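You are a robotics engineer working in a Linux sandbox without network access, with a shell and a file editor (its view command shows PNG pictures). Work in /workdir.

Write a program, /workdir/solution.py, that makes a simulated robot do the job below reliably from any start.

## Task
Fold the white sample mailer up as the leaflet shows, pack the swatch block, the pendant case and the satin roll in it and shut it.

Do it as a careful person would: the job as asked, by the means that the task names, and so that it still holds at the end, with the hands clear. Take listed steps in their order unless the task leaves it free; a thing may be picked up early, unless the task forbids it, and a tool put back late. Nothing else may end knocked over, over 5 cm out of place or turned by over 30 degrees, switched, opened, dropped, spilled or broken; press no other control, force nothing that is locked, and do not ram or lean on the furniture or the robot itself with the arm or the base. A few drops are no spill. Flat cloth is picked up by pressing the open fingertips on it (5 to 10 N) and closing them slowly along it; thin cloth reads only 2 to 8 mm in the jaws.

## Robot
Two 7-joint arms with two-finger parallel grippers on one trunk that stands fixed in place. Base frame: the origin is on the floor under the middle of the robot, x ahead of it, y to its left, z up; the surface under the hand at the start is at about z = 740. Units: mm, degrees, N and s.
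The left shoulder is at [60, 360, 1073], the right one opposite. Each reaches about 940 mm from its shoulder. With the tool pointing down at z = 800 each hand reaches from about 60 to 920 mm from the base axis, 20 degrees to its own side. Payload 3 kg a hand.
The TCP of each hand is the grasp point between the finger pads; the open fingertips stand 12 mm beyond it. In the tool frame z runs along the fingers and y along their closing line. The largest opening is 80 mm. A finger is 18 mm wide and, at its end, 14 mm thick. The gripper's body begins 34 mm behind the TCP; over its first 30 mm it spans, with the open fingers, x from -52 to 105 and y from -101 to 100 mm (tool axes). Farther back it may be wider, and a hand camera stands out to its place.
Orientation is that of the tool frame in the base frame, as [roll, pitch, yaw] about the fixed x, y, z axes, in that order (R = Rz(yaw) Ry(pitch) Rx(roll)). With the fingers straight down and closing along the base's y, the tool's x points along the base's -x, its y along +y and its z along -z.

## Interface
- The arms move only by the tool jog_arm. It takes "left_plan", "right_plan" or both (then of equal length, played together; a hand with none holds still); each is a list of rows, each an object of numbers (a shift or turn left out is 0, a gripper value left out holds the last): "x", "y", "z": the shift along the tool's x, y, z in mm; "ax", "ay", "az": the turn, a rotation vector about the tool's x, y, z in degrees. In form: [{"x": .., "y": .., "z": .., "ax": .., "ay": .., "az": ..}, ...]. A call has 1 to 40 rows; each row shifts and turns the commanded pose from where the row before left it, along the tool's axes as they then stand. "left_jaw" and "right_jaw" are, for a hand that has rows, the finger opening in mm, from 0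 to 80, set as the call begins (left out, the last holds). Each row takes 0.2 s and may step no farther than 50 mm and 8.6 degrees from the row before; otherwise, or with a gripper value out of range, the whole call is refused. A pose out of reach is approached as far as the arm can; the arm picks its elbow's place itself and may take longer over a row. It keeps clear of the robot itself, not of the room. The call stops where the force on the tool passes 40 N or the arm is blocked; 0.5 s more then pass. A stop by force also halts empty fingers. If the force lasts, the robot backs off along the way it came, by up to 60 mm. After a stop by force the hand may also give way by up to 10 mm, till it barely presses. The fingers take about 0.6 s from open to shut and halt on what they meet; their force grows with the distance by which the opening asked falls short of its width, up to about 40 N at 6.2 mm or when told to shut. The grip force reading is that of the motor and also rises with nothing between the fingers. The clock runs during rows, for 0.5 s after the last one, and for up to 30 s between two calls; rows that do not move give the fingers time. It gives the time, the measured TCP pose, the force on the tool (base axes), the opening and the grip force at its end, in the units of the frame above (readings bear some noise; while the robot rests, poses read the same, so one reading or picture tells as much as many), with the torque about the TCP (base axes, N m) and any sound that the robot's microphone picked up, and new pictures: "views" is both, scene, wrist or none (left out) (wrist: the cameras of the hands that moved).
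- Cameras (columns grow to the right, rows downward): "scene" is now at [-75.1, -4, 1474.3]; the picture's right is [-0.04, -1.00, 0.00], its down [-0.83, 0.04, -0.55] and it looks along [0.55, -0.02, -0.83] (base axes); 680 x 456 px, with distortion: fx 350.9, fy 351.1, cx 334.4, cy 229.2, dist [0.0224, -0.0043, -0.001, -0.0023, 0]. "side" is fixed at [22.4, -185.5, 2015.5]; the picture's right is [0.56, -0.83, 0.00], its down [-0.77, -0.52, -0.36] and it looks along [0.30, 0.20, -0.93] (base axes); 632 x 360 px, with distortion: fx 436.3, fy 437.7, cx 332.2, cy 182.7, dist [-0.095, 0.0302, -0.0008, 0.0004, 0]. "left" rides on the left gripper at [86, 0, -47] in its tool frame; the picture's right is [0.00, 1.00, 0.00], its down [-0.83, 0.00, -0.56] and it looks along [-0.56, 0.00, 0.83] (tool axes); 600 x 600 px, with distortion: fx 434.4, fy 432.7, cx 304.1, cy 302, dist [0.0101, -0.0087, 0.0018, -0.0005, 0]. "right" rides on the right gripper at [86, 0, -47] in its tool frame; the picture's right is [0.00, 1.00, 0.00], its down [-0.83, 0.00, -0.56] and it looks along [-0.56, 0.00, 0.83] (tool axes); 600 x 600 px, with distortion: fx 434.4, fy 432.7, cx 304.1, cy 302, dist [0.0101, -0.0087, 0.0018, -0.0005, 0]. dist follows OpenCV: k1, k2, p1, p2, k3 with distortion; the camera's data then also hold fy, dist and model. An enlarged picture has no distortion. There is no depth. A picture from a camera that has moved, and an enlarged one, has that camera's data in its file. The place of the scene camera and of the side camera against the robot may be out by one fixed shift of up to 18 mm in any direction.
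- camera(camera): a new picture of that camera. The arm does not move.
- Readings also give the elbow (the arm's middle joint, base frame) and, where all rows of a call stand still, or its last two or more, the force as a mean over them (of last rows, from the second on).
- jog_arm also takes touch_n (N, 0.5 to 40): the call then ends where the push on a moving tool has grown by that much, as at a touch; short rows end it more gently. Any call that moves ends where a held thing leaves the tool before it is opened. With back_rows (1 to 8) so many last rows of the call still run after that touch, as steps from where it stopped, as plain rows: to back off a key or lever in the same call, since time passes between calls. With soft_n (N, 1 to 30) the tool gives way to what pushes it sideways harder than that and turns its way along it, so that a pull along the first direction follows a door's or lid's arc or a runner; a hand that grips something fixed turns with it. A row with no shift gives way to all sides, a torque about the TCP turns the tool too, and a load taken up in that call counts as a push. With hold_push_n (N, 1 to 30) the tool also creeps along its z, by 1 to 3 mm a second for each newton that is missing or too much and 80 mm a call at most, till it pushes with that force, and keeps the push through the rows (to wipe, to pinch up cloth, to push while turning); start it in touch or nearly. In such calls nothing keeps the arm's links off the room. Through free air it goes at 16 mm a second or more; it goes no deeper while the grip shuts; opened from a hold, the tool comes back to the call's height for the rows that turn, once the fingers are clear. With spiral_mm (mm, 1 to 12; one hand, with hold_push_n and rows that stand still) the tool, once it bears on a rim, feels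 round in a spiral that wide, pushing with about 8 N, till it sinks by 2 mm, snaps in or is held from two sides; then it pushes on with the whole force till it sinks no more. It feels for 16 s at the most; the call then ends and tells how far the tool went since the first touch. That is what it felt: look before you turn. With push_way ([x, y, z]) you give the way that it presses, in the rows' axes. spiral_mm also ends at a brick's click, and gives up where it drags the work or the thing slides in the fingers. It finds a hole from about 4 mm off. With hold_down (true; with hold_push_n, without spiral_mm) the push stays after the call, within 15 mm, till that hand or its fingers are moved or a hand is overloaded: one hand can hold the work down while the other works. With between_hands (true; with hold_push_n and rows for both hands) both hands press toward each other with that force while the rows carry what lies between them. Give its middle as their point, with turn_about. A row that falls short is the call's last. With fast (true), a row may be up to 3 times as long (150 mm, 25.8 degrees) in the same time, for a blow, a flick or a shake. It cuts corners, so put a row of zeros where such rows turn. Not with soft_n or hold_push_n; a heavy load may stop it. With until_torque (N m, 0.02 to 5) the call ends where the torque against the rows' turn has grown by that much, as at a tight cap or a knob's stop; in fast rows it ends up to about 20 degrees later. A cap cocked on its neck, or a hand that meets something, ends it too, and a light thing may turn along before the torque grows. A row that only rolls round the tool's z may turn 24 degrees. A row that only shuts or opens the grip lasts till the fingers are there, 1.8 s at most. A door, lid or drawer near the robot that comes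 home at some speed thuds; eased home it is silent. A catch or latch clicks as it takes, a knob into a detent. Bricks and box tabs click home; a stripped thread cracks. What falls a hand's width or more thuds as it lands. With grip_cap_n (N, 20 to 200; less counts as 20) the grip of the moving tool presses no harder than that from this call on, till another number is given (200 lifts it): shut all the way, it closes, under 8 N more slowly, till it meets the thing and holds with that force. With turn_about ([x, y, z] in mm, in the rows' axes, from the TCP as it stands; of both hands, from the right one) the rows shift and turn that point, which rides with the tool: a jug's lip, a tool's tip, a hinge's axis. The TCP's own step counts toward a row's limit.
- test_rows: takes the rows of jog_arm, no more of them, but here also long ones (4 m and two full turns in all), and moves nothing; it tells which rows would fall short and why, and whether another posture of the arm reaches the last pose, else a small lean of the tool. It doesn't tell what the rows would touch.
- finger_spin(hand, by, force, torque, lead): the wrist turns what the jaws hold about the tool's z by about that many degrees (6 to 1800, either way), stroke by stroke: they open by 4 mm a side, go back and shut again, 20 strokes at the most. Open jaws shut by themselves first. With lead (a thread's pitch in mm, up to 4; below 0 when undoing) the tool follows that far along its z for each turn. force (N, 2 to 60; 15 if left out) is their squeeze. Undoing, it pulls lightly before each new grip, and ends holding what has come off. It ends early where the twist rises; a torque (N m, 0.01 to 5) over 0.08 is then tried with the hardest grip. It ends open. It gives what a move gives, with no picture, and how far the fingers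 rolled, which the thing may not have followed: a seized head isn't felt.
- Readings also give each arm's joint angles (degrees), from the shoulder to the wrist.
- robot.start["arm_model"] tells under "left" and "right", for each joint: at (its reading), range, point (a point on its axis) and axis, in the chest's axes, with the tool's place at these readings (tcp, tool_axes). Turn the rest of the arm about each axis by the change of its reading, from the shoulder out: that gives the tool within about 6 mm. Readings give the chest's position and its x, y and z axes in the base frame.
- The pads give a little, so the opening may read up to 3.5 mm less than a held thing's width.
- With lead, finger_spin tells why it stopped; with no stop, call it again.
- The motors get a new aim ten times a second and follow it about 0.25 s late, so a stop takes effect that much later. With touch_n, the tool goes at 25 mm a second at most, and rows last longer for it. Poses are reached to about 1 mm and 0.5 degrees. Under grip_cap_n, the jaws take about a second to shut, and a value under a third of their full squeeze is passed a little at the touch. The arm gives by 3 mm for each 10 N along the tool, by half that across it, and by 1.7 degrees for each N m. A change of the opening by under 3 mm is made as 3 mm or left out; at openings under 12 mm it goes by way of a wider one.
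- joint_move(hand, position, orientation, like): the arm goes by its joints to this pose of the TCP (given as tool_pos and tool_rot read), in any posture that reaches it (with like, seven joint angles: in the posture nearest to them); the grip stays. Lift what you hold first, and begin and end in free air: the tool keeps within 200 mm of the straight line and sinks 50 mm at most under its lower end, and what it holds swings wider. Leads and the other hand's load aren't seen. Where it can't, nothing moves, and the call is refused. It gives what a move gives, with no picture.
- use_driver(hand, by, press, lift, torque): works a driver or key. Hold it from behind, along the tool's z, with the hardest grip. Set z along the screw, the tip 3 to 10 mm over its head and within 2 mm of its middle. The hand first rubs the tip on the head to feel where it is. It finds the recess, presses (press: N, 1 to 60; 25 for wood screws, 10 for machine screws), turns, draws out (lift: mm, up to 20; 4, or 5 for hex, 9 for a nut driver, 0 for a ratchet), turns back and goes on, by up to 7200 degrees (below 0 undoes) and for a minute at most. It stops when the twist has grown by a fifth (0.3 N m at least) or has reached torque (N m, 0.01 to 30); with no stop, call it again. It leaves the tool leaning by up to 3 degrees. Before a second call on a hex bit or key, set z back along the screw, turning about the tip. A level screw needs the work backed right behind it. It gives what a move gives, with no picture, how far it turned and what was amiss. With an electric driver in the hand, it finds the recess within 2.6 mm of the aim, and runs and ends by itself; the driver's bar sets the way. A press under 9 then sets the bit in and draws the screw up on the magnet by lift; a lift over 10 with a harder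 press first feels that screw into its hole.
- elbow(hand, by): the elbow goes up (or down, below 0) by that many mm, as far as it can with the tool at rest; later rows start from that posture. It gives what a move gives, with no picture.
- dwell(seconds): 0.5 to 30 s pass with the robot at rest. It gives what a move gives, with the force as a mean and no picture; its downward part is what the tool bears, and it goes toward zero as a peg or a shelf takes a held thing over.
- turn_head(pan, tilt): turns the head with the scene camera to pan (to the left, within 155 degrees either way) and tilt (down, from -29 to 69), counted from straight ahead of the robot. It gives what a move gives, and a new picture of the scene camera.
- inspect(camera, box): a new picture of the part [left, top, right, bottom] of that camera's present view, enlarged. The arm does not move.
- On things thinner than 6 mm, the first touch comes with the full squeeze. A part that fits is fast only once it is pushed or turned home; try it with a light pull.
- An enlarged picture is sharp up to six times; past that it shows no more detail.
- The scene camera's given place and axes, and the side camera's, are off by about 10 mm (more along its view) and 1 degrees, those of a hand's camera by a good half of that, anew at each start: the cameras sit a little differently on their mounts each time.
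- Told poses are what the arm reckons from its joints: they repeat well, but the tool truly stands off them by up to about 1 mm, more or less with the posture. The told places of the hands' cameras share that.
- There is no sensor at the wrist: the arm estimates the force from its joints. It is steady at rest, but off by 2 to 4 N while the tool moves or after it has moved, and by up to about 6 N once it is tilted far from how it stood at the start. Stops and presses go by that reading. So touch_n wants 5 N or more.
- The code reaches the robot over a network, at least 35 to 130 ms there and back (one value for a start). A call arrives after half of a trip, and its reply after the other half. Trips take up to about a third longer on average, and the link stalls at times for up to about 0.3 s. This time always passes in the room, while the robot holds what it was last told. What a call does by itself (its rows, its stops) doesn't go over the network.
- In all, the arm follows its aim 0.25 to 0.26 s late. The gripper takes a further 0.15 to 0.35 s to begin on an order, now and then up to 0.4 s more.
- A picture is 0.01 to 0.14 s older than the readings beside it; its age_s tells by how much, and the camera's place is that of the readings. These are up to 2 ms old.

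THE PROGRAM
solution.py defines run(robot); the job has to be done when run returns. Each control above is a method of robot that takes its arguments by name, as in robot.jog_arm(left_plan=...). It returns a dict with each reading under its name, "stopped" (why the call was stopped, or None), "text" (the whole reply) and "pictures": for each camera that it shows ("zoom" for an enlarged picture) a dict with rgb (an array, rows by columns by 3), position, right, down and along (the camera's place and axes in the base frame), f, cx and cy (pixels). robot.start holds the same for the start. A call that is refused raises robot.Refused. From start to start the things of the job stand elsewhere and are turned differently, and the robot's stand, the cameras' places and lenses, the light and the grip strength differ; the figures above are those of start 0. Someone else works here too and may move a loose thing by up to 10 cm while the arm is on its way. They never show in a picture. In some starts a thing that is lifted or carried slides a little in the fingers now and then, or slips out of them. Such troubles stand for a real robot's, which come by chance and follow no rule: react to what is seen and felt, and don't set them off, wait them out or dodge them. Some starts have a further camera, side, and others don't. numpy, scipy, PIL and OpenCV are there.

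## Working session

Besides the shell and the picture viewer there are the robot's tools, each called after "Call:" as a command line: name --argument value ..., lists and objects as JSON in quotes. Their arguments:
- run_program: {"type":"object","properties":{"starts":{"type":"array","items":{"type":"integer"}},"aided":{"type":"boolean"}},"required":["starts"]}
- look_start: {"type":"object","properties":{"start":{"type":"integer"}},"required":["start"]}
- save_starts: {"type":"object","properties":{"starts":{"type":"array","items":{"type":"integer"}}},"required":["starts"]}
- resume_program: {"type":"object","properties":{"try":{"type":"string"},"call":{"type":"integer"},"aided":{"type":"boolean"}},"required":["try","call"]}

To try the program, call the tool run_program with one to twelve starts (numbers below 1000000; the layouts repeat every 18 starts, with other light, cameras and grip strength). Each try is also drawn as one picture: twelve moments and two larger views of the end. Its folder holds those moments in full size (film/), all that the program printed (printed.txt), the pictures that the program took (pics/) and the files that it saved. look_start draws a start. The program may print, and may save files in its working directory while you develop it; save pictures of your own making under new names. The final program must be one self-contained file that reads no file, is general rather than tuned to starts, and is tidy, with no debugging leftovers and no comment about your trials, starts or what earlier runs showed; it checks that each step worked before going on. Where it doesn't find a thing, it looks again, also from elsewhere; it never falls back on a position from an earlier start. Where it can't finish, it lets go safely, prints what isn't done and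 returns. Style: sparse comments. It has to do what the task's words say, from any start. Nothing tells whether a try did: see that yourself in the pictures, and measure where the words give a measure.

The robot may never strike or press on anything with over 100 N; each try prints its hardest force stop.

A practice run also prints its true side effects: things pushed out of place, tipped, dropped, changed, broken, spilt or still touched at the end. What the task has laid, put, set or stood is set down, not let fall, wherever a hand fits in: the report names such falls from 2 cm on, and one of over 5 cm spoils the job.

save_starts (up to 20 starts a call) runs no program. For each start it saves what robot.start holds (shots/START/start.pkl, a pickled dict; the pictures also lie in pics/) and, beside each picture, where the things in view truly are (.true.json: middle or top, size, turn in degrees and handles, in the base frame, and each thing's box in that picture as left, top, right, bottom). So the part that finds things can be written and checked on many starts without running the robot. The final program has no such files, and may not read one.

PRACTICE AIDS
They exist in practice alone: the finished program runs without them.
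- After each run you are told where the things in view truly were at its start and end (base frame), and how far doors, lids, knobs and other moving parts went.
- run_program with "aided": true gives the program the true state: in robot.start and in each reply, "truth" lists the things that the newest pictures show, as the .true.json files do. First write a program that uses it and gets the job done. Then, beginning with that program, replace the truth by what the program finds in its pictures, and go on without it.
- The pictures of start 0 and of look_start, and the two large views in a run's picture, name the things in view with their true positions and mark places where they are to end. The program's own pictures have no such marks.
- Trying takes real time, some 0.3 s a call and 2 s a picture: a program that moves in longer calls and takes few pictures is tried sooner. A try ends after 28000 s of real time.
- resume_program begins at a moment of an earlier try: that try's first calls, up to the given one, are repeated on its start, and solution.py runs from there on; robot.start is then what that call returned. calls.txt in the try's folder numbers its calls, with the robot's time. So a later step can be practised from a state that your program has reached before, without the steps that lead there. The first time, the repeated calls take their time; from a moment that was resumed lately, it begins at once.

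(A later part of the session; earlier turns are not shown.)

View /tmp/m0.png

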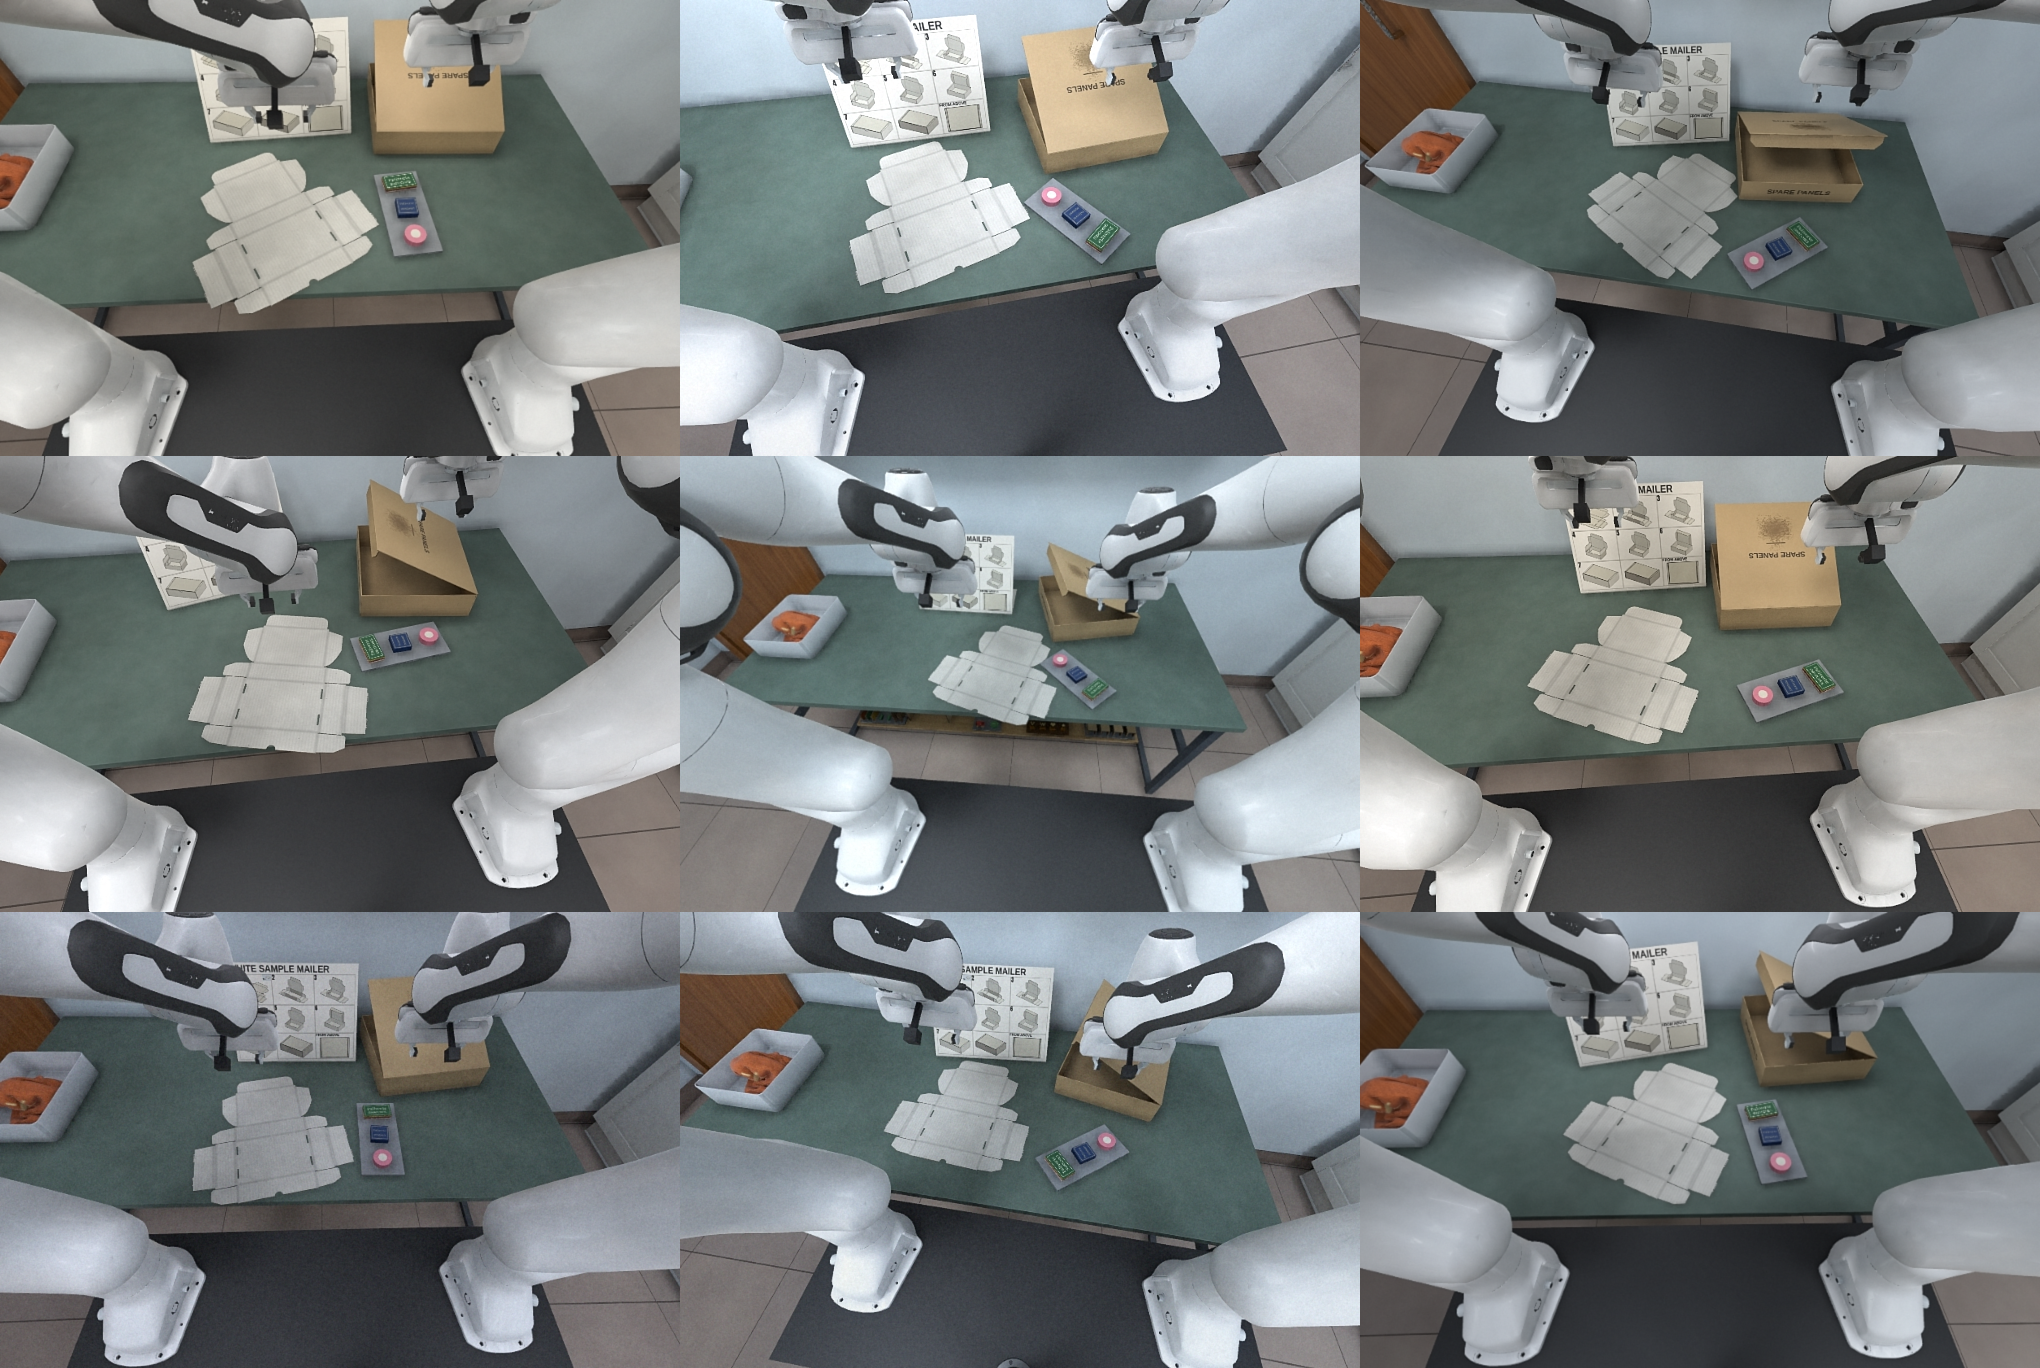

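View /tmp/m1.png

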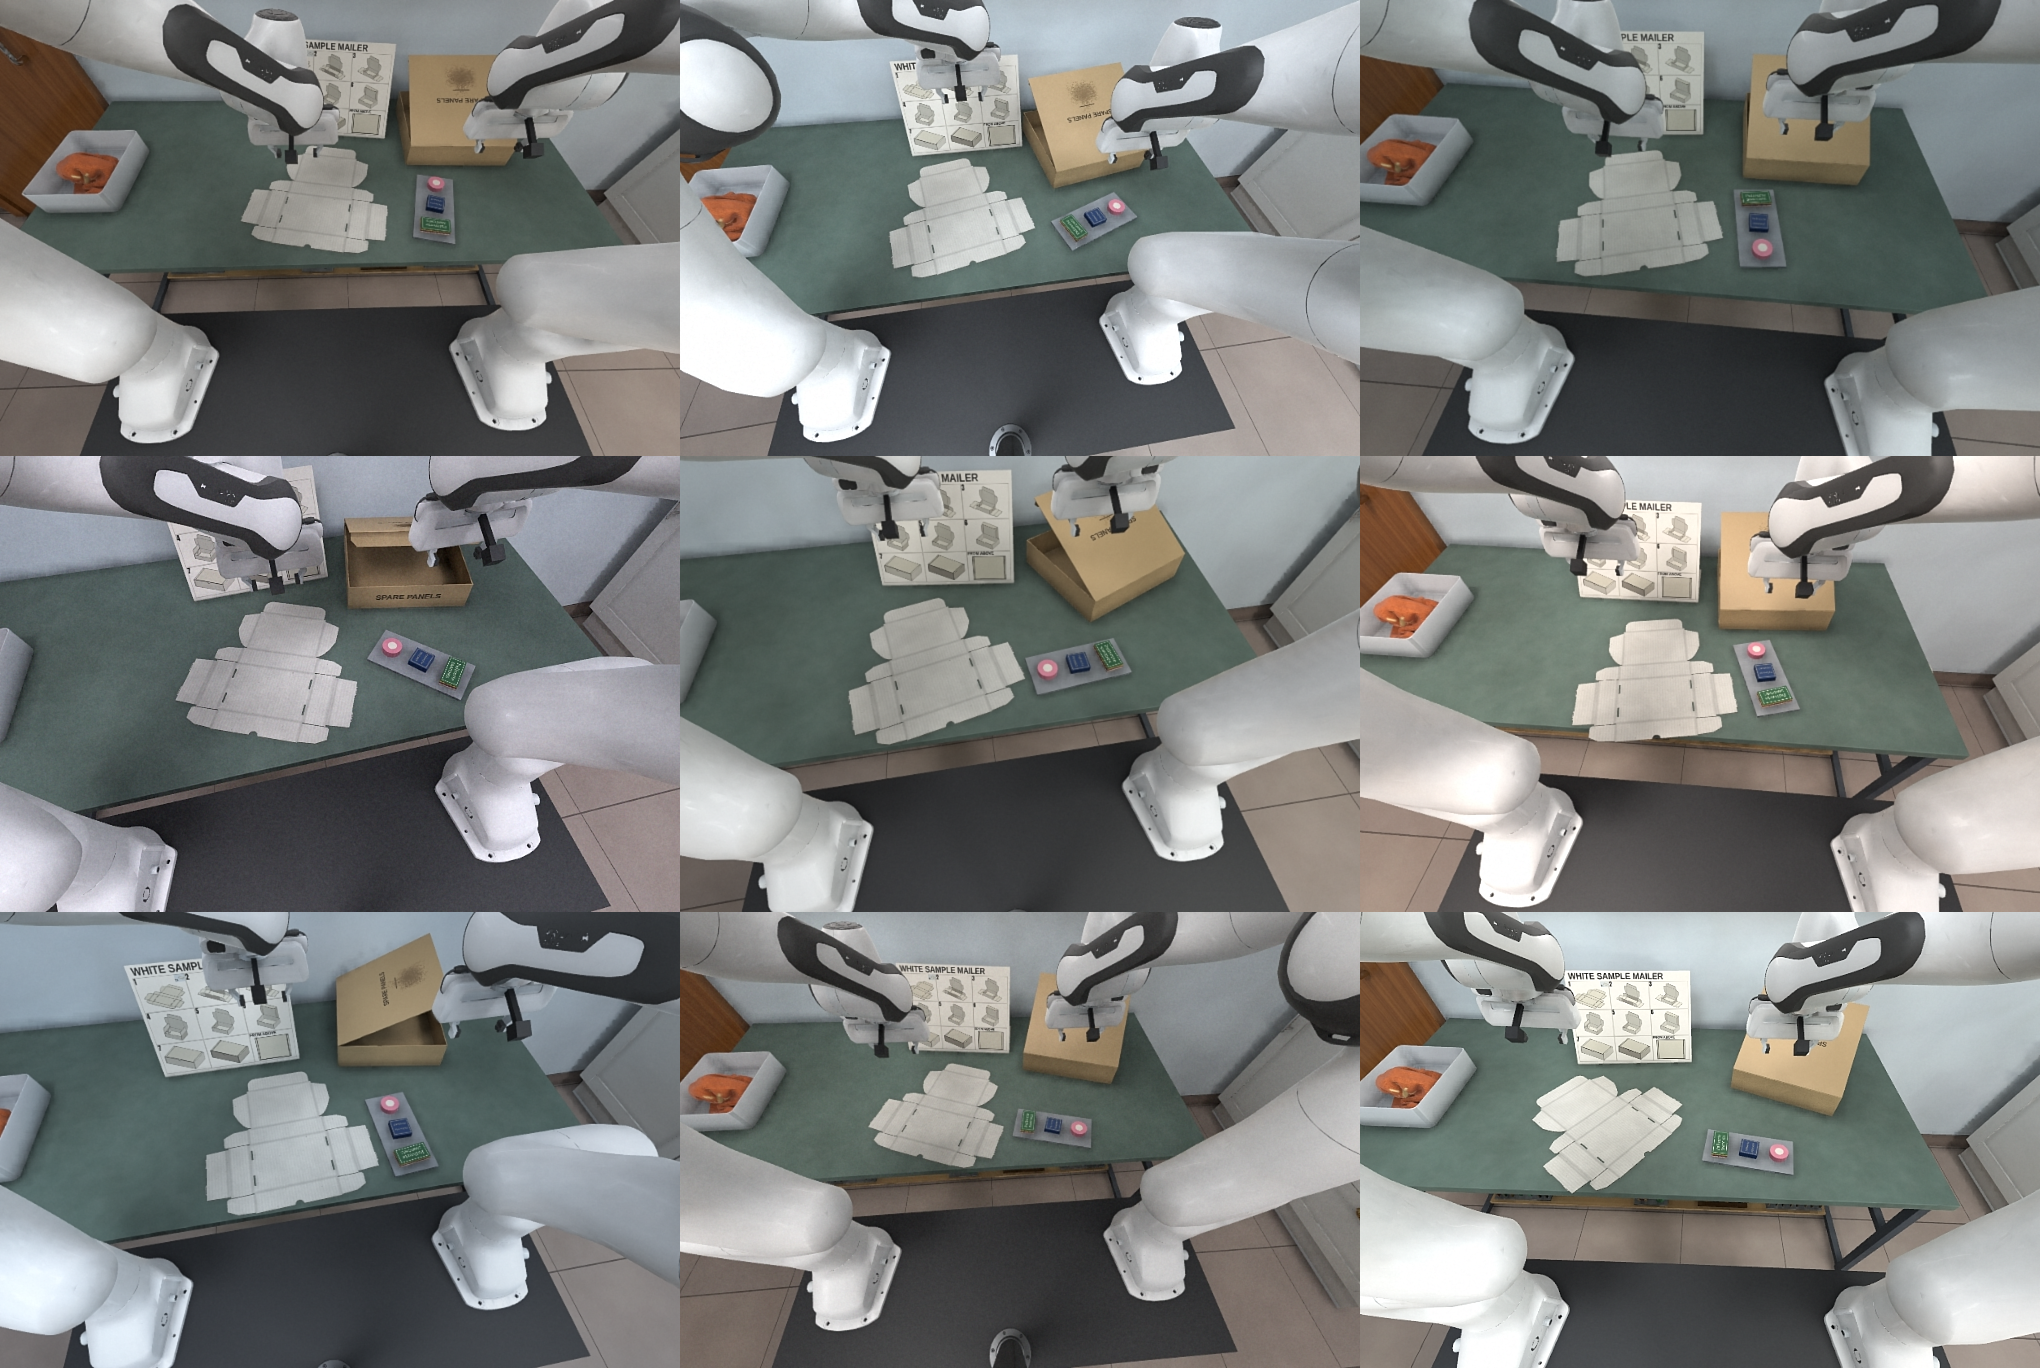

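```bash
cd /workdir; cat > solution.py <<'E'
import numpy as np, json
def run(robot):
    print([m for m in dir(robot) if not m.startswith('_')])
    print(json.dumps(robot.start.get('truth')))
    # move arms outward
    r=robot.jog_arm(left_plan=[dict(y=40,z=-5)]*10,right_plan=[dict(y=-20,z=-5)]*10,views='both')
    print(r['text']); print(r.keys())
    print(json.dumps(r.get('truth')))
    robot.inspect(camera='scene',box=[190,10,360,150])
    robot.inspect(camera='scene',box=[190,25,280,100])
    robot.inspect(camera='scene',box=[270,25,360,100])
    robot.inspect(camera='scene',box=[190,70,280,145])
    robot.inspect(camera='scene',box=[270,70,360,145])
    robot.inspect(camera='scene',box=[185,140,385,320])
E
```

```text
(no output)
```

Call:
run_program --starts '[0]' --aided true

```text
start 0: the program ran to its end; ended at 3 s after 7 calls; force stops 0; side effects: none; picture: runs/002_start0/film.png
truly, at the start (base frame, mm): white sample mailer middle [375.0, 82.0, 741.0], turned -62.0 degrees; swatch block middle [543.0, -210.0, 758.0], turned -82.0 degrees; white sample mailer inside top [378.0, 83.0, 743.0], turned -62.0 degrees; pendant case middle [458.0, -217.0, 758.0], turned -89.0 degrees; satin roll middle [373.0, -224.0, 758.0], turned -85.0 degrees; white sample mailer back wall middle [461.0, 127.0, 741.0], turned to -0.0 degrees (shut 90.0, open 0.0); white sample mailer right back ear middle [524.0, 6.0, 741.0], turned to 0.0 degrees (shut 90.0, open 0.0); white sample mailer right outer wall middle [438.0, -38.0, 741.0], turned to 0.0 degrees (shut 90.0, open 0.0); white sample mailer right lid wing middle [604.0, 71.0, 741.0], turned to 0.0 degrees (shut 90.0, open 0.0); white sample mailer lid middle [546.0, 172.0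, 741.0], turned to 0.0 degrees (shut 90.0, open 0.0); white sample mailer right wall top middle [452.0, -64.0, 741.0], turned to 0.0 degrees (shut 90.0, open 0.0); white sample mailer right inner wall middle [465.0, -90.0, 741.0], turned to 0.0 degrees (shut 90.0, open 0.0); sample board middle [458.0, -217.0, 744.0], turned -85.0 degrees; white sample mailer front wall middle [288.0, 36.0, 741.0], turned to 0.0 degrees (shut 90.0, open 0.0); white sample mailer left back ear middle [396.0, 248.0, 741.0], turned to 0.0 degrees (shut 90.0, open 0.0); white sample mailer right front ear middle [353.0, -85.0, 741.0], turned to -0.0 degrees (shut 90.0, open 0.0)
truly, at the end (base frame, mm): white sample mailer middle [375.0, 82.0, 741.0], turned -62.0 degrees; swatch block middle [543.0, -210.0, 758.0], turned -82.0 degrees; white sample mailer inside top [378.0, 83.0, 743.0], turned -62.0 degrees; pendant case middle [458.0, -217.0, 758.0], turned -89.0 degrees; satin roll middle [373.0, -224.0, 758.0], turned -85.0 degrees; white sample mailer left lid wing middle [495.0, 277.0, 741.0], turned to 0.0 degrees (shut 90.0, open 0.0); mailing box lid middle [827.0, -336.0, 900.0], turned to 25.6 degrees (shut 0.0, open 125.0); white sample mailer left back ear middle [396.0, 248.0, 741.0], turned to 0.0 degrees (shut 90.0, open 0.0); white sample mailer left inner wall middle [284.0, 253.0, 741.0], turned to 0.0 degrees (shut 90.0, open 0.0)
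truly, parts that move: white sample mailer back wall turns from 90 (shut) to 0 (open) degrees: -0 at the start, -0 to -0 on the way, -0 at the end; white sample mailer right back ear turns from 90 (shut) to 0 (open) degrees: 0 at the start, 0 to 0 on the way, 0 at the end; white sample mailer right outer wall turns from 90 (shut) to 0 (open) degrees: 0 at the start, 0 to 0 on the way, 0 at the end; white sample mailer right lid wing turns from 90 (shut) to 0 (open) degrees: 0 at the start, 0 to 0 on the way, 0 at the end; white sample mailer lid turns from 90 (shut) to 0 (open) degrees: 0 at the start, 0 to 0 on the way, 0 at the end; white sample mailer right wall top turns from 90 (shut) to 0 (open) degrees: 0 at the start, 0 to 0 on the way, 0 at the end; white sample mailer right inner wall turns from 90 (shut) to 0 (open) degrees: 0 at the start, 0 to 0 on the way, 0 at the end; white sample mailer front wall turns from 90 (shut) to 0 (open) degrees: 0 at the start, 0 to 0 on the way, 0 at the end
t_finger_gap: 80.1
right_grasp_force: 0.0
right_joint angles: [-3.6, -16.8, -7.6, 127.8, -2.3, 68.9, -10.3]
right_elbow: [46.0, -370.1, 1399.0]
left joints allow a turn about the tool's z of: [240.0, -130.0]
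right joints allow a turn about the tool's z of: [130.0, -240.0]
chest position: [0.0, -0.2, 1073.0]
chest axes: [[1.0, 0.0, 0.0], [0.0, 1.0, 0.0001], [0.0, -0.0001, 1.0]]
head pan, tilt: [-2.6, 56.4]
dict_keys(['stopped', 'text', 'time', 'left_tool_pos', 'left_tool_rot', 'left_force', 'left_torque', 'left_finger_gap', 'left_grasp_force', 'left_joint angles', 'left_elbow', 'right_tool_pos', 'right_tool_rot', 'right_force', 'right_torque', 'right_finger_gap', 'right_grasp_force', 'right_joint angles', 'right_elbow', "left joints allow a turn about the tool's z of", "right joints allow a turn about the tool's z of", 'chest position', 'chest axes', 'head pan, tilt', 'truth', 'pictures'])
[{"name": "white sample mailer", "centre": [375.0, 82.0, 741.0], "size": [216.0, 143.0, 3.0], "yaw": -62.0, "tilt": 0, "foot_top_z": [740.0, 743.0]}, {"name": "swatch block", "centre": [543.0, -210.0, 758.0], "size": [85.0, 45.0, 18.0], "yaw": -82.0, "tilt": 0, "foot_top_z": [749.0, 767.0]}, {"name": "white sample mailer inside", "top": [378.0, 83.0, 743.0], "size": [172.0, 116.0], "yaw": -62.0}, {"name": "pendant case", "centre": [458.0, -217.0, 758.0], "size": [52.0, 52.0, 18.0], "yaw": -89.0, "tilt": 0, "foot_top_z": [749.0, 767.0]}, {"name": "satin roll", "centre": [373.0, -224.0, 758.0], "size": [52.0, 52.0, 18.0], "yaw": -85.0, "tilt": 0, "foot_top_z": [749.0, 767.0]}, {"name": "white sample mailer left lid wing", "centre": [495.0, 277.0, 741.0], "handles": [[502.0, 299.0, 741.0]], "moves": "turns", "axis": [0.88, 0.47, 0.0], "pivot": [500.0, 257.0, 741.0], "now": 0.0, "shut_open": [90.0, 0.0]}, {"name": "mailing box lid", "centre": [827.0, -336.0, 900.0], "handles": [[961.0, -341.0, 966.0]], "moves": "turns", "axis": [-0.03, -1.0, 0.0], "pivot": [665.0, -331.0, 822.0], "now": 25.6, "shut_open":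 [0.0, 125.0]}, {"name": "white sample mailer left back ear", "centre": [396.0, 248.0, 741.0], "handles": [[380.0, 270.0, 741.0]], "moves": "turns", "axis": [0.88, 0.47, 0.0], "pivot": [413.0, 220.0, 741.0], "now": 0.0, "shut_open": [90.0, 0.0]}, {"name": "white sample mailer left inner wall", "centre": [284.0, 253.0, 741.0], "handles": [[275.0, 269.0, 741.0]], "moves": "turns", "axis": [0.88, 0.47, 0.0], "pivot": [296.0, 230.0, 741.0], "now": 0.0, "shut_open": [90.0, 0.0]}]
```

```bash
cd /workdir; ls -R runs/002_start0; cat runs/002_start0/calls.txt; head -c 800 runs/002_start0/printed.txt; python3 -c "
from PIL import Image
import glob
for f in sorted(glob.glob('runs/002_start0/pics/*.png')): print(f, Image.open(f).size)"
```

```text
runs/002_start0:
calls.txt
film
film.png
pics
printed.txt
solution.py

runs/002_start0/film:
00_0s.png
01_0s.png
02_0s.png
03_3s.png
04_3s.png
05_3s.png
06_3s.png
07_3s.png
08_3s.png
09_3s.png
10_3s.png
11_3s.png

runs/002_start0/pics:
000_left.json
000_left.png
000_right.json
000_right.png
000_scene.json
000_scene.png
000_side.json
000_side.png
001_left.json
001_left.png
001_right.json
001_right.png
001_scene.json
001_scene.png
002_zoom.json
002_zoom.png
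003_zoom.json
003_zoom.png
004_zoom.json
004_zoom.png
005_zoom.json
005_zoom.png
006_zoom.json
006_zoom.png
007_zoom.json
007_zoom.png
1 2.6 s jog_arm
2 2.7 s inspect
3 2.8 s inspect
4 2.9 s inspect
5 3.0 s inspect
6 3.1 s inspect
7 3.1 s inspect
['Refused', 'start']
[{"name": "white sample mailer", "centre": [375.0, 82.0, 741.0], "size": [216.0, 143.0, 3.0], "yaw": -62.0, "tilt": 0, "foot_top_z": [740.0, 743.0]}, {"name": "swatch block", "centre": [543.0, -210.0, 758.0], "size": [85.0, 45.0, 18.0], "yaw": -82.0, "tilt": 0, "foot_top_z": [749.0, 767.0]}, {"name": "white sample mailer inside", "top": [378.0, 83.0, 743.0], "size": [172.0, 116.0], "yaw": -62.0}, {"name": "pendant case", "centre": [458.0, -217.0, 758.0], "size": [52.0, 52.0, 18.0], "yaw": -89.0, "tilt": 0, "foot_top_z": [749.0, 767.0]}, {"name": "satin roll", "centre": [373.0, -224.0, 758.0], "size": [52.0, 52.0, 18.0], "yaw": -85.0, "tilt": 0, "foot_top_z": [749.0, 767.0]}, {"name": "white sample mailer back wall", "centre": [461.0, 127.0, 741.0], "moves": "turns", "aruns/002_start0/pics/000_left.png (600, 600)
runs/002_start0/pics/000_right.png (600, 600)
runs/002_start0/pics/000_scene.png (680, 456)
runs/002_start0/pics/000_side.png (632, 360)
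runs/002_start0/pics/001_left.png (600, 600)
runs/002_start0/pics/001_right.png (600, 600)
runs/002_start0/pics/001_scene.png (680, 456)
runs/002_start0/pics/002_zoom.png (680, 455)
runs/002_start0/pics/003_zoom.png (680, 455)
runs/002_start0/pics/004_zoom.png (680, 455)
runs/002_start0/pics/005_zoom.png (680, 455)
runs/002_start0/pics/006_zoom.png (680, 455)
runs/002_start0/pics/007_zoom.png (680, 455)
```

```bash
cd /workdir; python3 -c "
from PIL import Image
W=Image.new('RGB',(1360,910))
for i in range(4): W.paste(Image.open(f'runs/002_start0/pics/00{i+3}_zoom.png'),((i%2)*680,(i//2)*455))
W.save('/tmp/a.png')"
```

```text
(no output)
```

View /tmp/a.png

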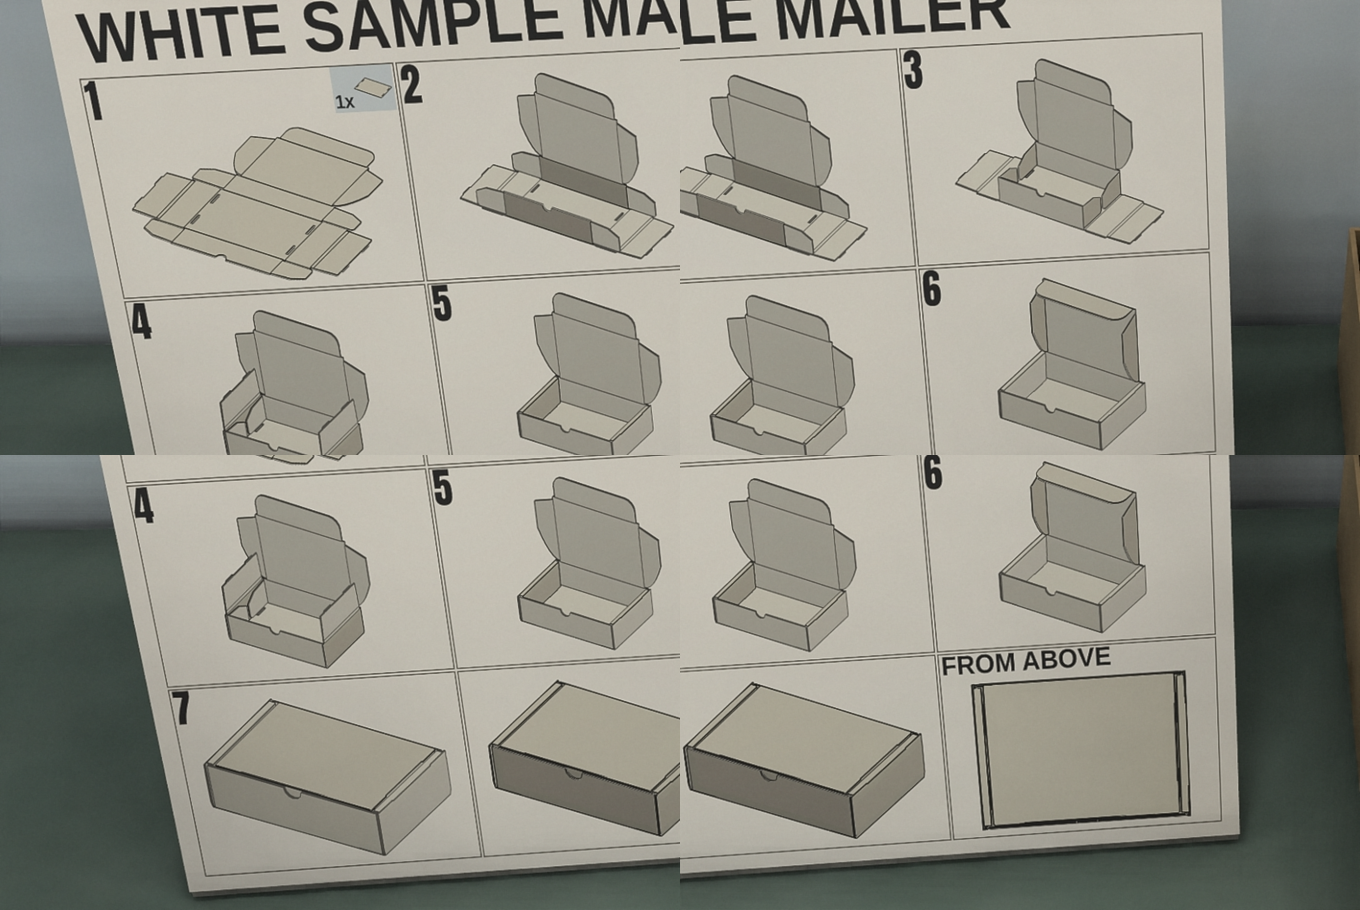

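View /workdir/runs/002_start0/pics/007_zoom.png

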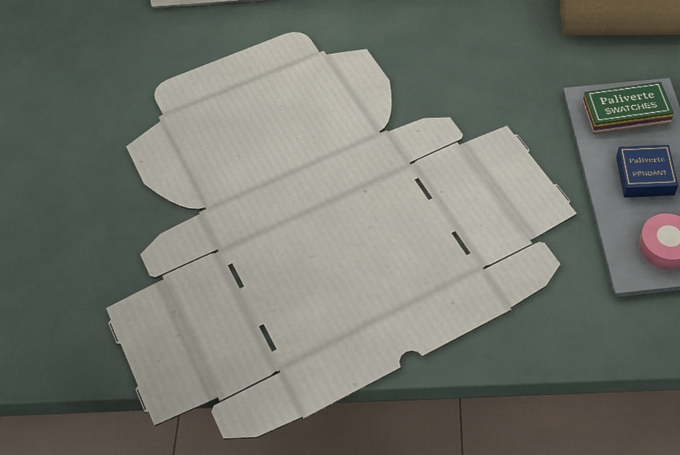

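```bash
mkdir -p /workdir/dev; cd /workdir/dev; cat > lib.py <<'E'
import numpy as np, json, math
from scipy.spatial.transform import Rotation as Rot
np.set_printoptions(precision=1, suppress=True, linewidth=200)
A=lambda *a: np.array(a,float)
def unit(v):
    v=np.asarray(v,float); return v/np.linalg.norm(v)
def rotv(axis,deg): return Rot.from_rotvec(unit(axis)*np.radians(deg)).as_matrix()
def frame(z,x=None,y=None):
    z=unit(z)
    if x is not None:
        x=np.asarray(x,float); x=unit(x-z*(x@z)); y=np.cross(z,x)
    else:
        y=np.asarray(y,float); y=unit(y-z*(y@z)); x=np.cross(y,z)
    return np.column_stack([x,y,z])
class Bot:
    def __init__(s,robot):
        s.r=robot; s.last=robot.start; s.truth={}; s.n=0; s.note(robot.start)
    def note(s,r):
        if 'left_tool_pos' in r: s.last=r
        for t in r.get('truth') or []: s.truth[t['name'].replace('white sample mailer','m').strip()]=dict(t,time=s.last['time'])
        return r
    def call(s,name,**k):
        s.n+=1
        return s.note(getattr(s.r,name)(**k))
    def pose(s,h):
        return np.array(s.last[h+'_tool_pos'],float),Rot.from_euler('xyz',s.last[h+'_tool_rot'],degrees=True).as_matrix()
    def force(s,h): return np.array(s.last[h+'_force'])
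    def go(s,left=None,right=None,step=30,turn=7,**k):
        W={h:w for h,w in (('left',left),('right',right)) if w is not None}
        W={h:([w] if isinstance(w,tuple) else list(w)) for h,w in W.items()}
        m=max(len(w) for w in W.values())
        for h in W: W[h]=[s.pose(h)]+W[h]+[W[h][-1]]*(m-len(W[h]))
        rows={h:[] for h in W}
        for i in range(m):
            n=1
            for h,w in W.items():
                n=max(n,math.ceil(np.linalg.norm(w[i+1][0]-w[i][0])/step-1e-6),math.ceil(np.degrees(Rot.from_matrix(w[i][1].T@w[i+1][1]).magnitude())/turn-1e-6))
            for h,w in W.items():
                (p0,R0),(p1,R1)=w[i],w[i+1]
                rv=Rot.from_matrix(R0.T@R1).as_rotvec()/n
                for j in range(n):
                    R=R0@Rot.from_rotvec(rv*j).as_matrix()
                    d=R.T@(p1-p0)/n; a=np.degrees(rv)
                    rows[h].append(dict(x=float(d[0]),y=float(d[1]),z=float(d[2]),ax=float(a[0]),ay=float(a[1]),az=float(a[2])))
        N=len(next(iter(rows.values())))
        views=k.pop('views',None)
        for i in range(0,N,40):
            kk=dict(k)
            if views and i+40>=N: kk['views']=views
            r=s.call('jog_arm',**{h+'_plan':rows[h][i:i+40] for h in rows},**kk)
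            if r['stopped']: print('  stopped:',r['stopped']); break
        return r
    def wait(s,hands,n=3,**k):
        return s.call('jog_arm',**{h+'_plan':[dict(x=0)]*n for h in hands},**k)
    def angles(s,fresh=True):
        return ' '.join(f"{n[2:]}={t['now']:.1f}" for n,t in sorted(s.truth.items()) if 'now' in t and n.startswith('m ') and (not fresh or t['time']>=s.last['time']-1.0))
E
cat > mk.sh <<'E'
#!/bin/bash
cd /workdir/dev; cat "$@" > ../solution.py; python3 -m py_compile ../solution.py
E
chmod +x mk.sh
cat > e1.py <<'E'
def run(robot):
    b=Bot(robot)
    m=b.truth['m']; c=A(*m['centre'][:2],740); a=np.radians(m['yaw']); u=A(np.cos(a),np.sin(a),0); v=A(-np.sin(a),np.cos(a),0); w=A(0,0,1)
    t=np.radians(34)
    R=frame(z=-w*np.cos(t)-v*np.sin(t),x=-v)
    def camat(q,R): return (q-R@A(86,0,-47),R)
    b.go(right=(A(450,-450,1100),b.pose('right')[1]))
    r=b.go(left=camat(c+v*90+w*420,R),views='wrist')
    print(b.last['left_tool_pos'],camat(c+v*90+w*420,R)[0])
    for bx in ([0,50,300,350],[300,50,600,350],[0,250,300,550],[300,250,600,550]):
        b.call('inspect',camera='left',box=bx)
    print(json.dumps(b.truth))
    # gripper views
    b.go(left=(A(450,60,1000),frame(z=-w,x=A(-1,0,0))),right=(A(450,-300,1000),frame(z=-w,x=A(-1,0,0))),left_jaw=0)
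    b.go(right=(A(560,-230,1000),frame(z=unit([-.5,.83,0]),x=A(.83,.5,0))*1),views='wrist') if False else None
    b.call('turn_head',pan=0,tilt=40)
E
./mk.sh lib.py e1.py
```

```text
(no output)
```

Call:
run_program --starts '[6]' --aided true

```text
start 6: the program ran to its end; ended at 7 s after 8 calls; force stops 0; side effects: none; picture: runs/003_start6/film.png
truly, at the start (base frame, mm): white sample mailer middle [379.0, 141.0, 741.0], turned -79.0 degrees; swatch block middle [524.0, -168.0, 758.0], turned -88.0 degrees; white sample mailer inside top [383.0, 142.0, 743.0], turned -79.0 degrees; pendant case middle [439.0, -167.0, 758.0], turned -95.0 degrees; satin roll middle [354.0, -166.0, 758.0], turned -91.0 degrees; white sample mailer back wall middle [475.0, 159.0, 741.0], turned to -0.0 degrees (shut 90.0, open 0.0); white sample mailer lid middle [570.0, 178.0, 741.0], turned to 0.0 degrees (shut 90.0, open 0.0); white sample mailer left back ear middle [448.0, 294.0, 741.0], turned to 0.0 degrees (shut 90.0, open 0.0); sample board middle [439.0, -167.0, 744.0], turned -91.0 degrees; white sample mailer left lid wing middle [551.0, 293.0, 741.0], turned to 0.0 degrees (shut 90.0, open 0.0); white sample mailer left outer wall middle [353.0, 274.0, 741.0], turned to 0.0 degrees (shut 90.0, open 0.0); mailing box lid middle [787.0, -341.0, 900.0], turned to 25.6 degrees (shut 0.0, open 125.0); white sample mailer right back ear middle [500.0, 25.0, 741.0], turned to 0.0 degrees (shut 90.0, open 0.0); white sample mailer right lid wing middle [595.0, 64.0, 741.0], turned to 0.0 degrees (shut 90.0, open 0.0); white sample mailer left wall top middle [348.0, 303.0, 741.0], turned to 0.0 degrees (shut 90.0, open 0.0); white sample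 mailer tuck flap middle [661.0, 195.0, 741.0], turned to 0.0 degrees (shut 90.0, open 0.0)
truly, at the end (base frame, mm): white sample mailer middle [379.0, 141.0, 741.0], turned -79.0 degrees; swatch block middle [524.0, -168.0, 758.0], turned -88.0 degrees; white sample mailer inside top [383.0, 142.0, 743.0], turned -79.0 degrees; pendant case middle [439.0, -167.0, 758.0], turned -95.0 degrees; satin roll middle [354.0, -166.0, 758.0], turned -91.0 degrees; white sample mailer right back ear middle [500.0, 25.0, 741.0], turned to 0.0 degrees (shut 90.0, open 0.0); white sample mailer right outer wall middle [404.0, 8.0, 741.0], turned to 0.0 degrees (shut 90.0, open 0.0); white sample mailer right wall top middle [410.0, -21.0, 741.0], turned to 0.0 degrees (shut 90.0, open 0.0); white sample mailer back wall middle [475.0, 159.0, 741.0], turned to -0.0 degrees (shut 90.0, open 0.0); white sample mailer right inner wall middle [415.0, -50.0, 741.0], turned to 0.0 degrees (shut 90.0, open 0.0); sample board middle [439.0, -167.0, 744.0], turned -91.0 degrees; white sample mailer right lid wing middle [595.0, 64.0, 741.0], turned to 0.0 degrees (shut 90.0, open 0.0); white sample mailer right front ear middle [309.0, -12.0, 741.0], turned to -0.0 degrees (shut 90.0, open 0.0); white sample mailer lid middle [570.0, 178.0, 741.0], turned to 0.0 degrees (shut 90.0, open 0.0); white sample mailer front wall middle [283.0, 123.0, 741.0], turned to 0.0 degrees (shut 90.0, open 0.0); white sample mailer left back ear middle [448.0, 294.0, 741.0], turned to 0.0 degrees (shut 90.0, open 0.0)
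truly, parts that move: white sample mailer back wall turns from 90 (shut) to 0 (open) degrees: -0 at the start, -0 to -0 on the way, -0 at the end; white sample mailer lid turns from 90 (shut) to 0 (open) degrees: 0 at the start, 0 to 0 on the way, 0 at the end; white sample mailer left back ear turns from 90 (shut) to 0 (open) degrees: 0 at the start, 0 to 0 on the way, 0 at the end; white sample mailer left lid wing turns from 90 (shut) to 0 (open) degrees: 0 at the start, 0 to 0 on the way, 0 at the end; white sample mailer left outer wall turns from 90 (shut) to 0 (open) degrees: 0 at the start, 0 to 0 on the way, 0 at the end; mailing box lid turns from 0 (shut) to 125 (open) degrees: 25.6 at the start, 25.6 to 25.6 on the way, 25.6 at the end; white sample mailer right back ear turns from 90 (shut) to 0 (open) degrees: 0 at the start, 0 to 0 on the way, 0 at the end; white sample mailer right lid wing turns from 90 (shut) to 0 (open) degrees: 0 at the start, 0 to 0 on the way, 0 at the end
"time": 0.0}, "m left lid wing": {"name": "white sample mailer left lid wing", "centre": [551.0, 293.0, 741.0], "handles": [[564.0, 312.0, 741.0]], "moves": "turns", "axis": [0.98, 0.19, 0.0], "pivot": [550.0, 273.0, 741.0], "now": 0.0, "shut_open": [90.0, 0.0], "time": 3.8}, "m left outer wall": {"name": "white sample mailer left outer wall", "centre": [353.0, 274.0, 741.0], "moves": "turns", "axis": [0.98, 0.19, 0.0], "pivot": [358.0, 247.0, 741.0], "now": 0.0, "shut_open": [90.0, 0.0], "time": 3.8}, "mailing box lid": {"name": "mailing box lid", "centre": [787.0, -341.0, 900.0], "handles": [[921.0, -323.0, 966.0]], "moves": "turns", "axis": [0.13, -0.99, 0.0], "pivot": [626.0, -362.0, 822.0], "now": 25.6, "shut_open": [0.0, 125.0], "time": 0.0}, "m right back ear": {"name": "white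 sample mailer right back ear", "centre": [500.0, 25.0, 741.0], "handles": [[501.0, -3.0, 741.0]], "moves": "turns", "axis": [-0.98, -0.19, 0.0], "pivot": [495.0, 57.0, 741.0], "now": 0.0, "shut_open": [90.0, 0.0], "time": 3.8}, "m right lid wing": {"name": "white sample mailer right lid wing", "centre": [595.0, 64.0, 741.0], "handles": [[614.0, 51.0, 741.0]], "moves": "turns", "axis": [-0.98, -0.19, 0.0], "pivot": [586.0, 82.0, 741.0], "now": 0.0, "shut_open": [90.0, 0.0], "time": 3.8}, "m left wall top": {"name": "white sample mailer left wall top", "centre": [348.0, 303.0, 741.0], "moves": "turns", "axis": [0.98, 0.19, 0.0], "pivot": [348.0, 299.0, 741.0], "now": 0.0, "shut_open": [90.0, 0.0], "time": 3.8}, "m tuck flap": {"name": "white sample mailer tuck flap", "centre": [661.0, 195.0, 741.0], "handles": [[676.0, 198.0, 741.0]], "moves": "turns", "axis": [0.19, -0.98, 0.0], "pivot": [638.0, 191.0, 741.0], "now": 0.0, "shut_open": [90.0, 0.0], "time": 3.8}, "m left inner wall": {"name": "white sample mailer left inner wall", "centre": [342.0, 332.0, 741.0], "handles": [[339.0, 350.0, 741.0]], "moves": "turns", "axis": [0.98, 0.19, 0.0], "pivot": [347.0, 306.0, 741.0], "now": 0.0, "shut_open": [90.0, 0.0], "time": 2.0}, "m right outer wall": {"name": "white sample mailer right outer wall", "centre": [404.0, 8.0, 741.0], "moves": "turns", "axis": [-0.98, -0.19, 0.0], "pivot": [399.0, 35.0, 741.0], "now": 0.0, "shut_open": [90.0, 0.0], "time": 3.8}, "m right wall top": {"name": "white sample mailer right wall top", "centre": [410.0, -21.0, 741.0], "moves": "turns", "axis": [-0.98, -0.19, 0.0], "pivot": [409.0, -17.0, 741.0], "now": 0.0, "shut_open": [90.0, 0.0], "time": 3.8}}
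```

```bash
cd /workdir; ls runs/003_start6/pics | grep png; head -c 300 runs/003_start6/printed.txt; cat runs/003_start6/pics/003_zoom.json; cat > dev/viz.py <<'E'
import numpy as np, json, cv2, glob
from PIL import Image
def load(f):
    d=json.load(open(f.replace('.png','.json'))); d={k:(np.array(v) if isinstance(v,list) else v) for k,v in d.items()}; d['rgb']=np.array(Image.open(f).convert('RGB')); return d
def project(p,X):
    X=np.asarray(X,float)-p['position']; z=X@p['along']; x=X@p['right']/z; y=X@p['down']/z
    if 'dist' in p:
        k1,k2,p1,p2,k3=p['dist']; r=x*x+y*y; g=1+k1*r+k2*r*r+k3*r**3
        x,y=x*g+2*p1*x*y+p2*(r+2*x*x),y*g+p1*(r+2*y*y)+2*p2*x*y
    return np.stack([p['f']*x+p['cx'],p.get('fy',p['f'])*y+p['cy']],-1)
def rect(p,c,u,v,ur,vr,s):
    U,V=np.meshgrid(np.arange(ur[0],ur[1],1/s),np.arange(vr[1],vr[0],-1/s))
    q=project(p,c+U[...,None]*u+V[...,None]*v).astype(np.float32)
    return cv2.remap(p['rgb'],q[...,0],q[...,1],cv2.INTER_CUBIC)
E
cd dev; python3 - <<'E'
from viz import *
a=np.radians(-79.2);u=np.array([np.cos(a),np.sin(a),0]);v=np.array([-np.sin(a),np.cos(a),0]);c=np.array([379,141,742.5])
acc=0;n=0
for f in sorted(glob.glob('../runs/003_start6/pics/*zoom.png')):
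    im=rect(load(f),c,u,v,(-240,240),(-150,330),3).astype(float); m=(im.min(2)>0); m=cv2.erode(m.astype(np.uint8),np.ones((7,7)))[...,None]
    acc=acc+im*m;n=n+m
im=(acc/np.maximum(n,1)).astype(np.uint8)
for x in range(-220,240,20):
    cv2.line(im,((x+240)*3,0),((x+240)*3,12),(255,255,0));cv2.putText(im,str(x),((x+240)*3-15,25),0,.4,(255,255,0))
for y in range(-140,330,20):
    cv2.line(im,(0,(330-y)*3),(12,(330-y)*3),(255,255,0));cv2.putText(im,str(y),(14,(330-y)*3+4),0,.4,(255,255,0))
Image.fromarray(im).save('/tmp/blank.png')
E
```

```text
000_left.png
000_right.png
000_scene.png
000_side.png
002_left.png
003_zoom.png
004_zoom.png
005_zoom.png
006_zoom.png
009_scene.png
[511.6, 167.2, 1073.6] [ 511.5  166.8 1072.9]
{"m": {"name": "white sample mailer", "centre": [379.0, 141.0, 741.0], "size": [216.0, 143.0, 3.0], "yaw": -79.0, "tilt": 0, "foot_top_z": [740.0, 743.0], "time": 3.8}, "swatch block": {"name": "swatch block", "centre": [524.0, -168.0, 758.0], "size": [8{"position": [467.1, 158.4, 1160.8], "right": [-0.1864, 0.9825, 0.002], "down": [0.9825, 0.1863, 0.007], "along": [0.0065, 0.0033, -1.0], "f": 864.3, "cx": 606.0, "cy": 504.1, "age_s": 0.04}
```

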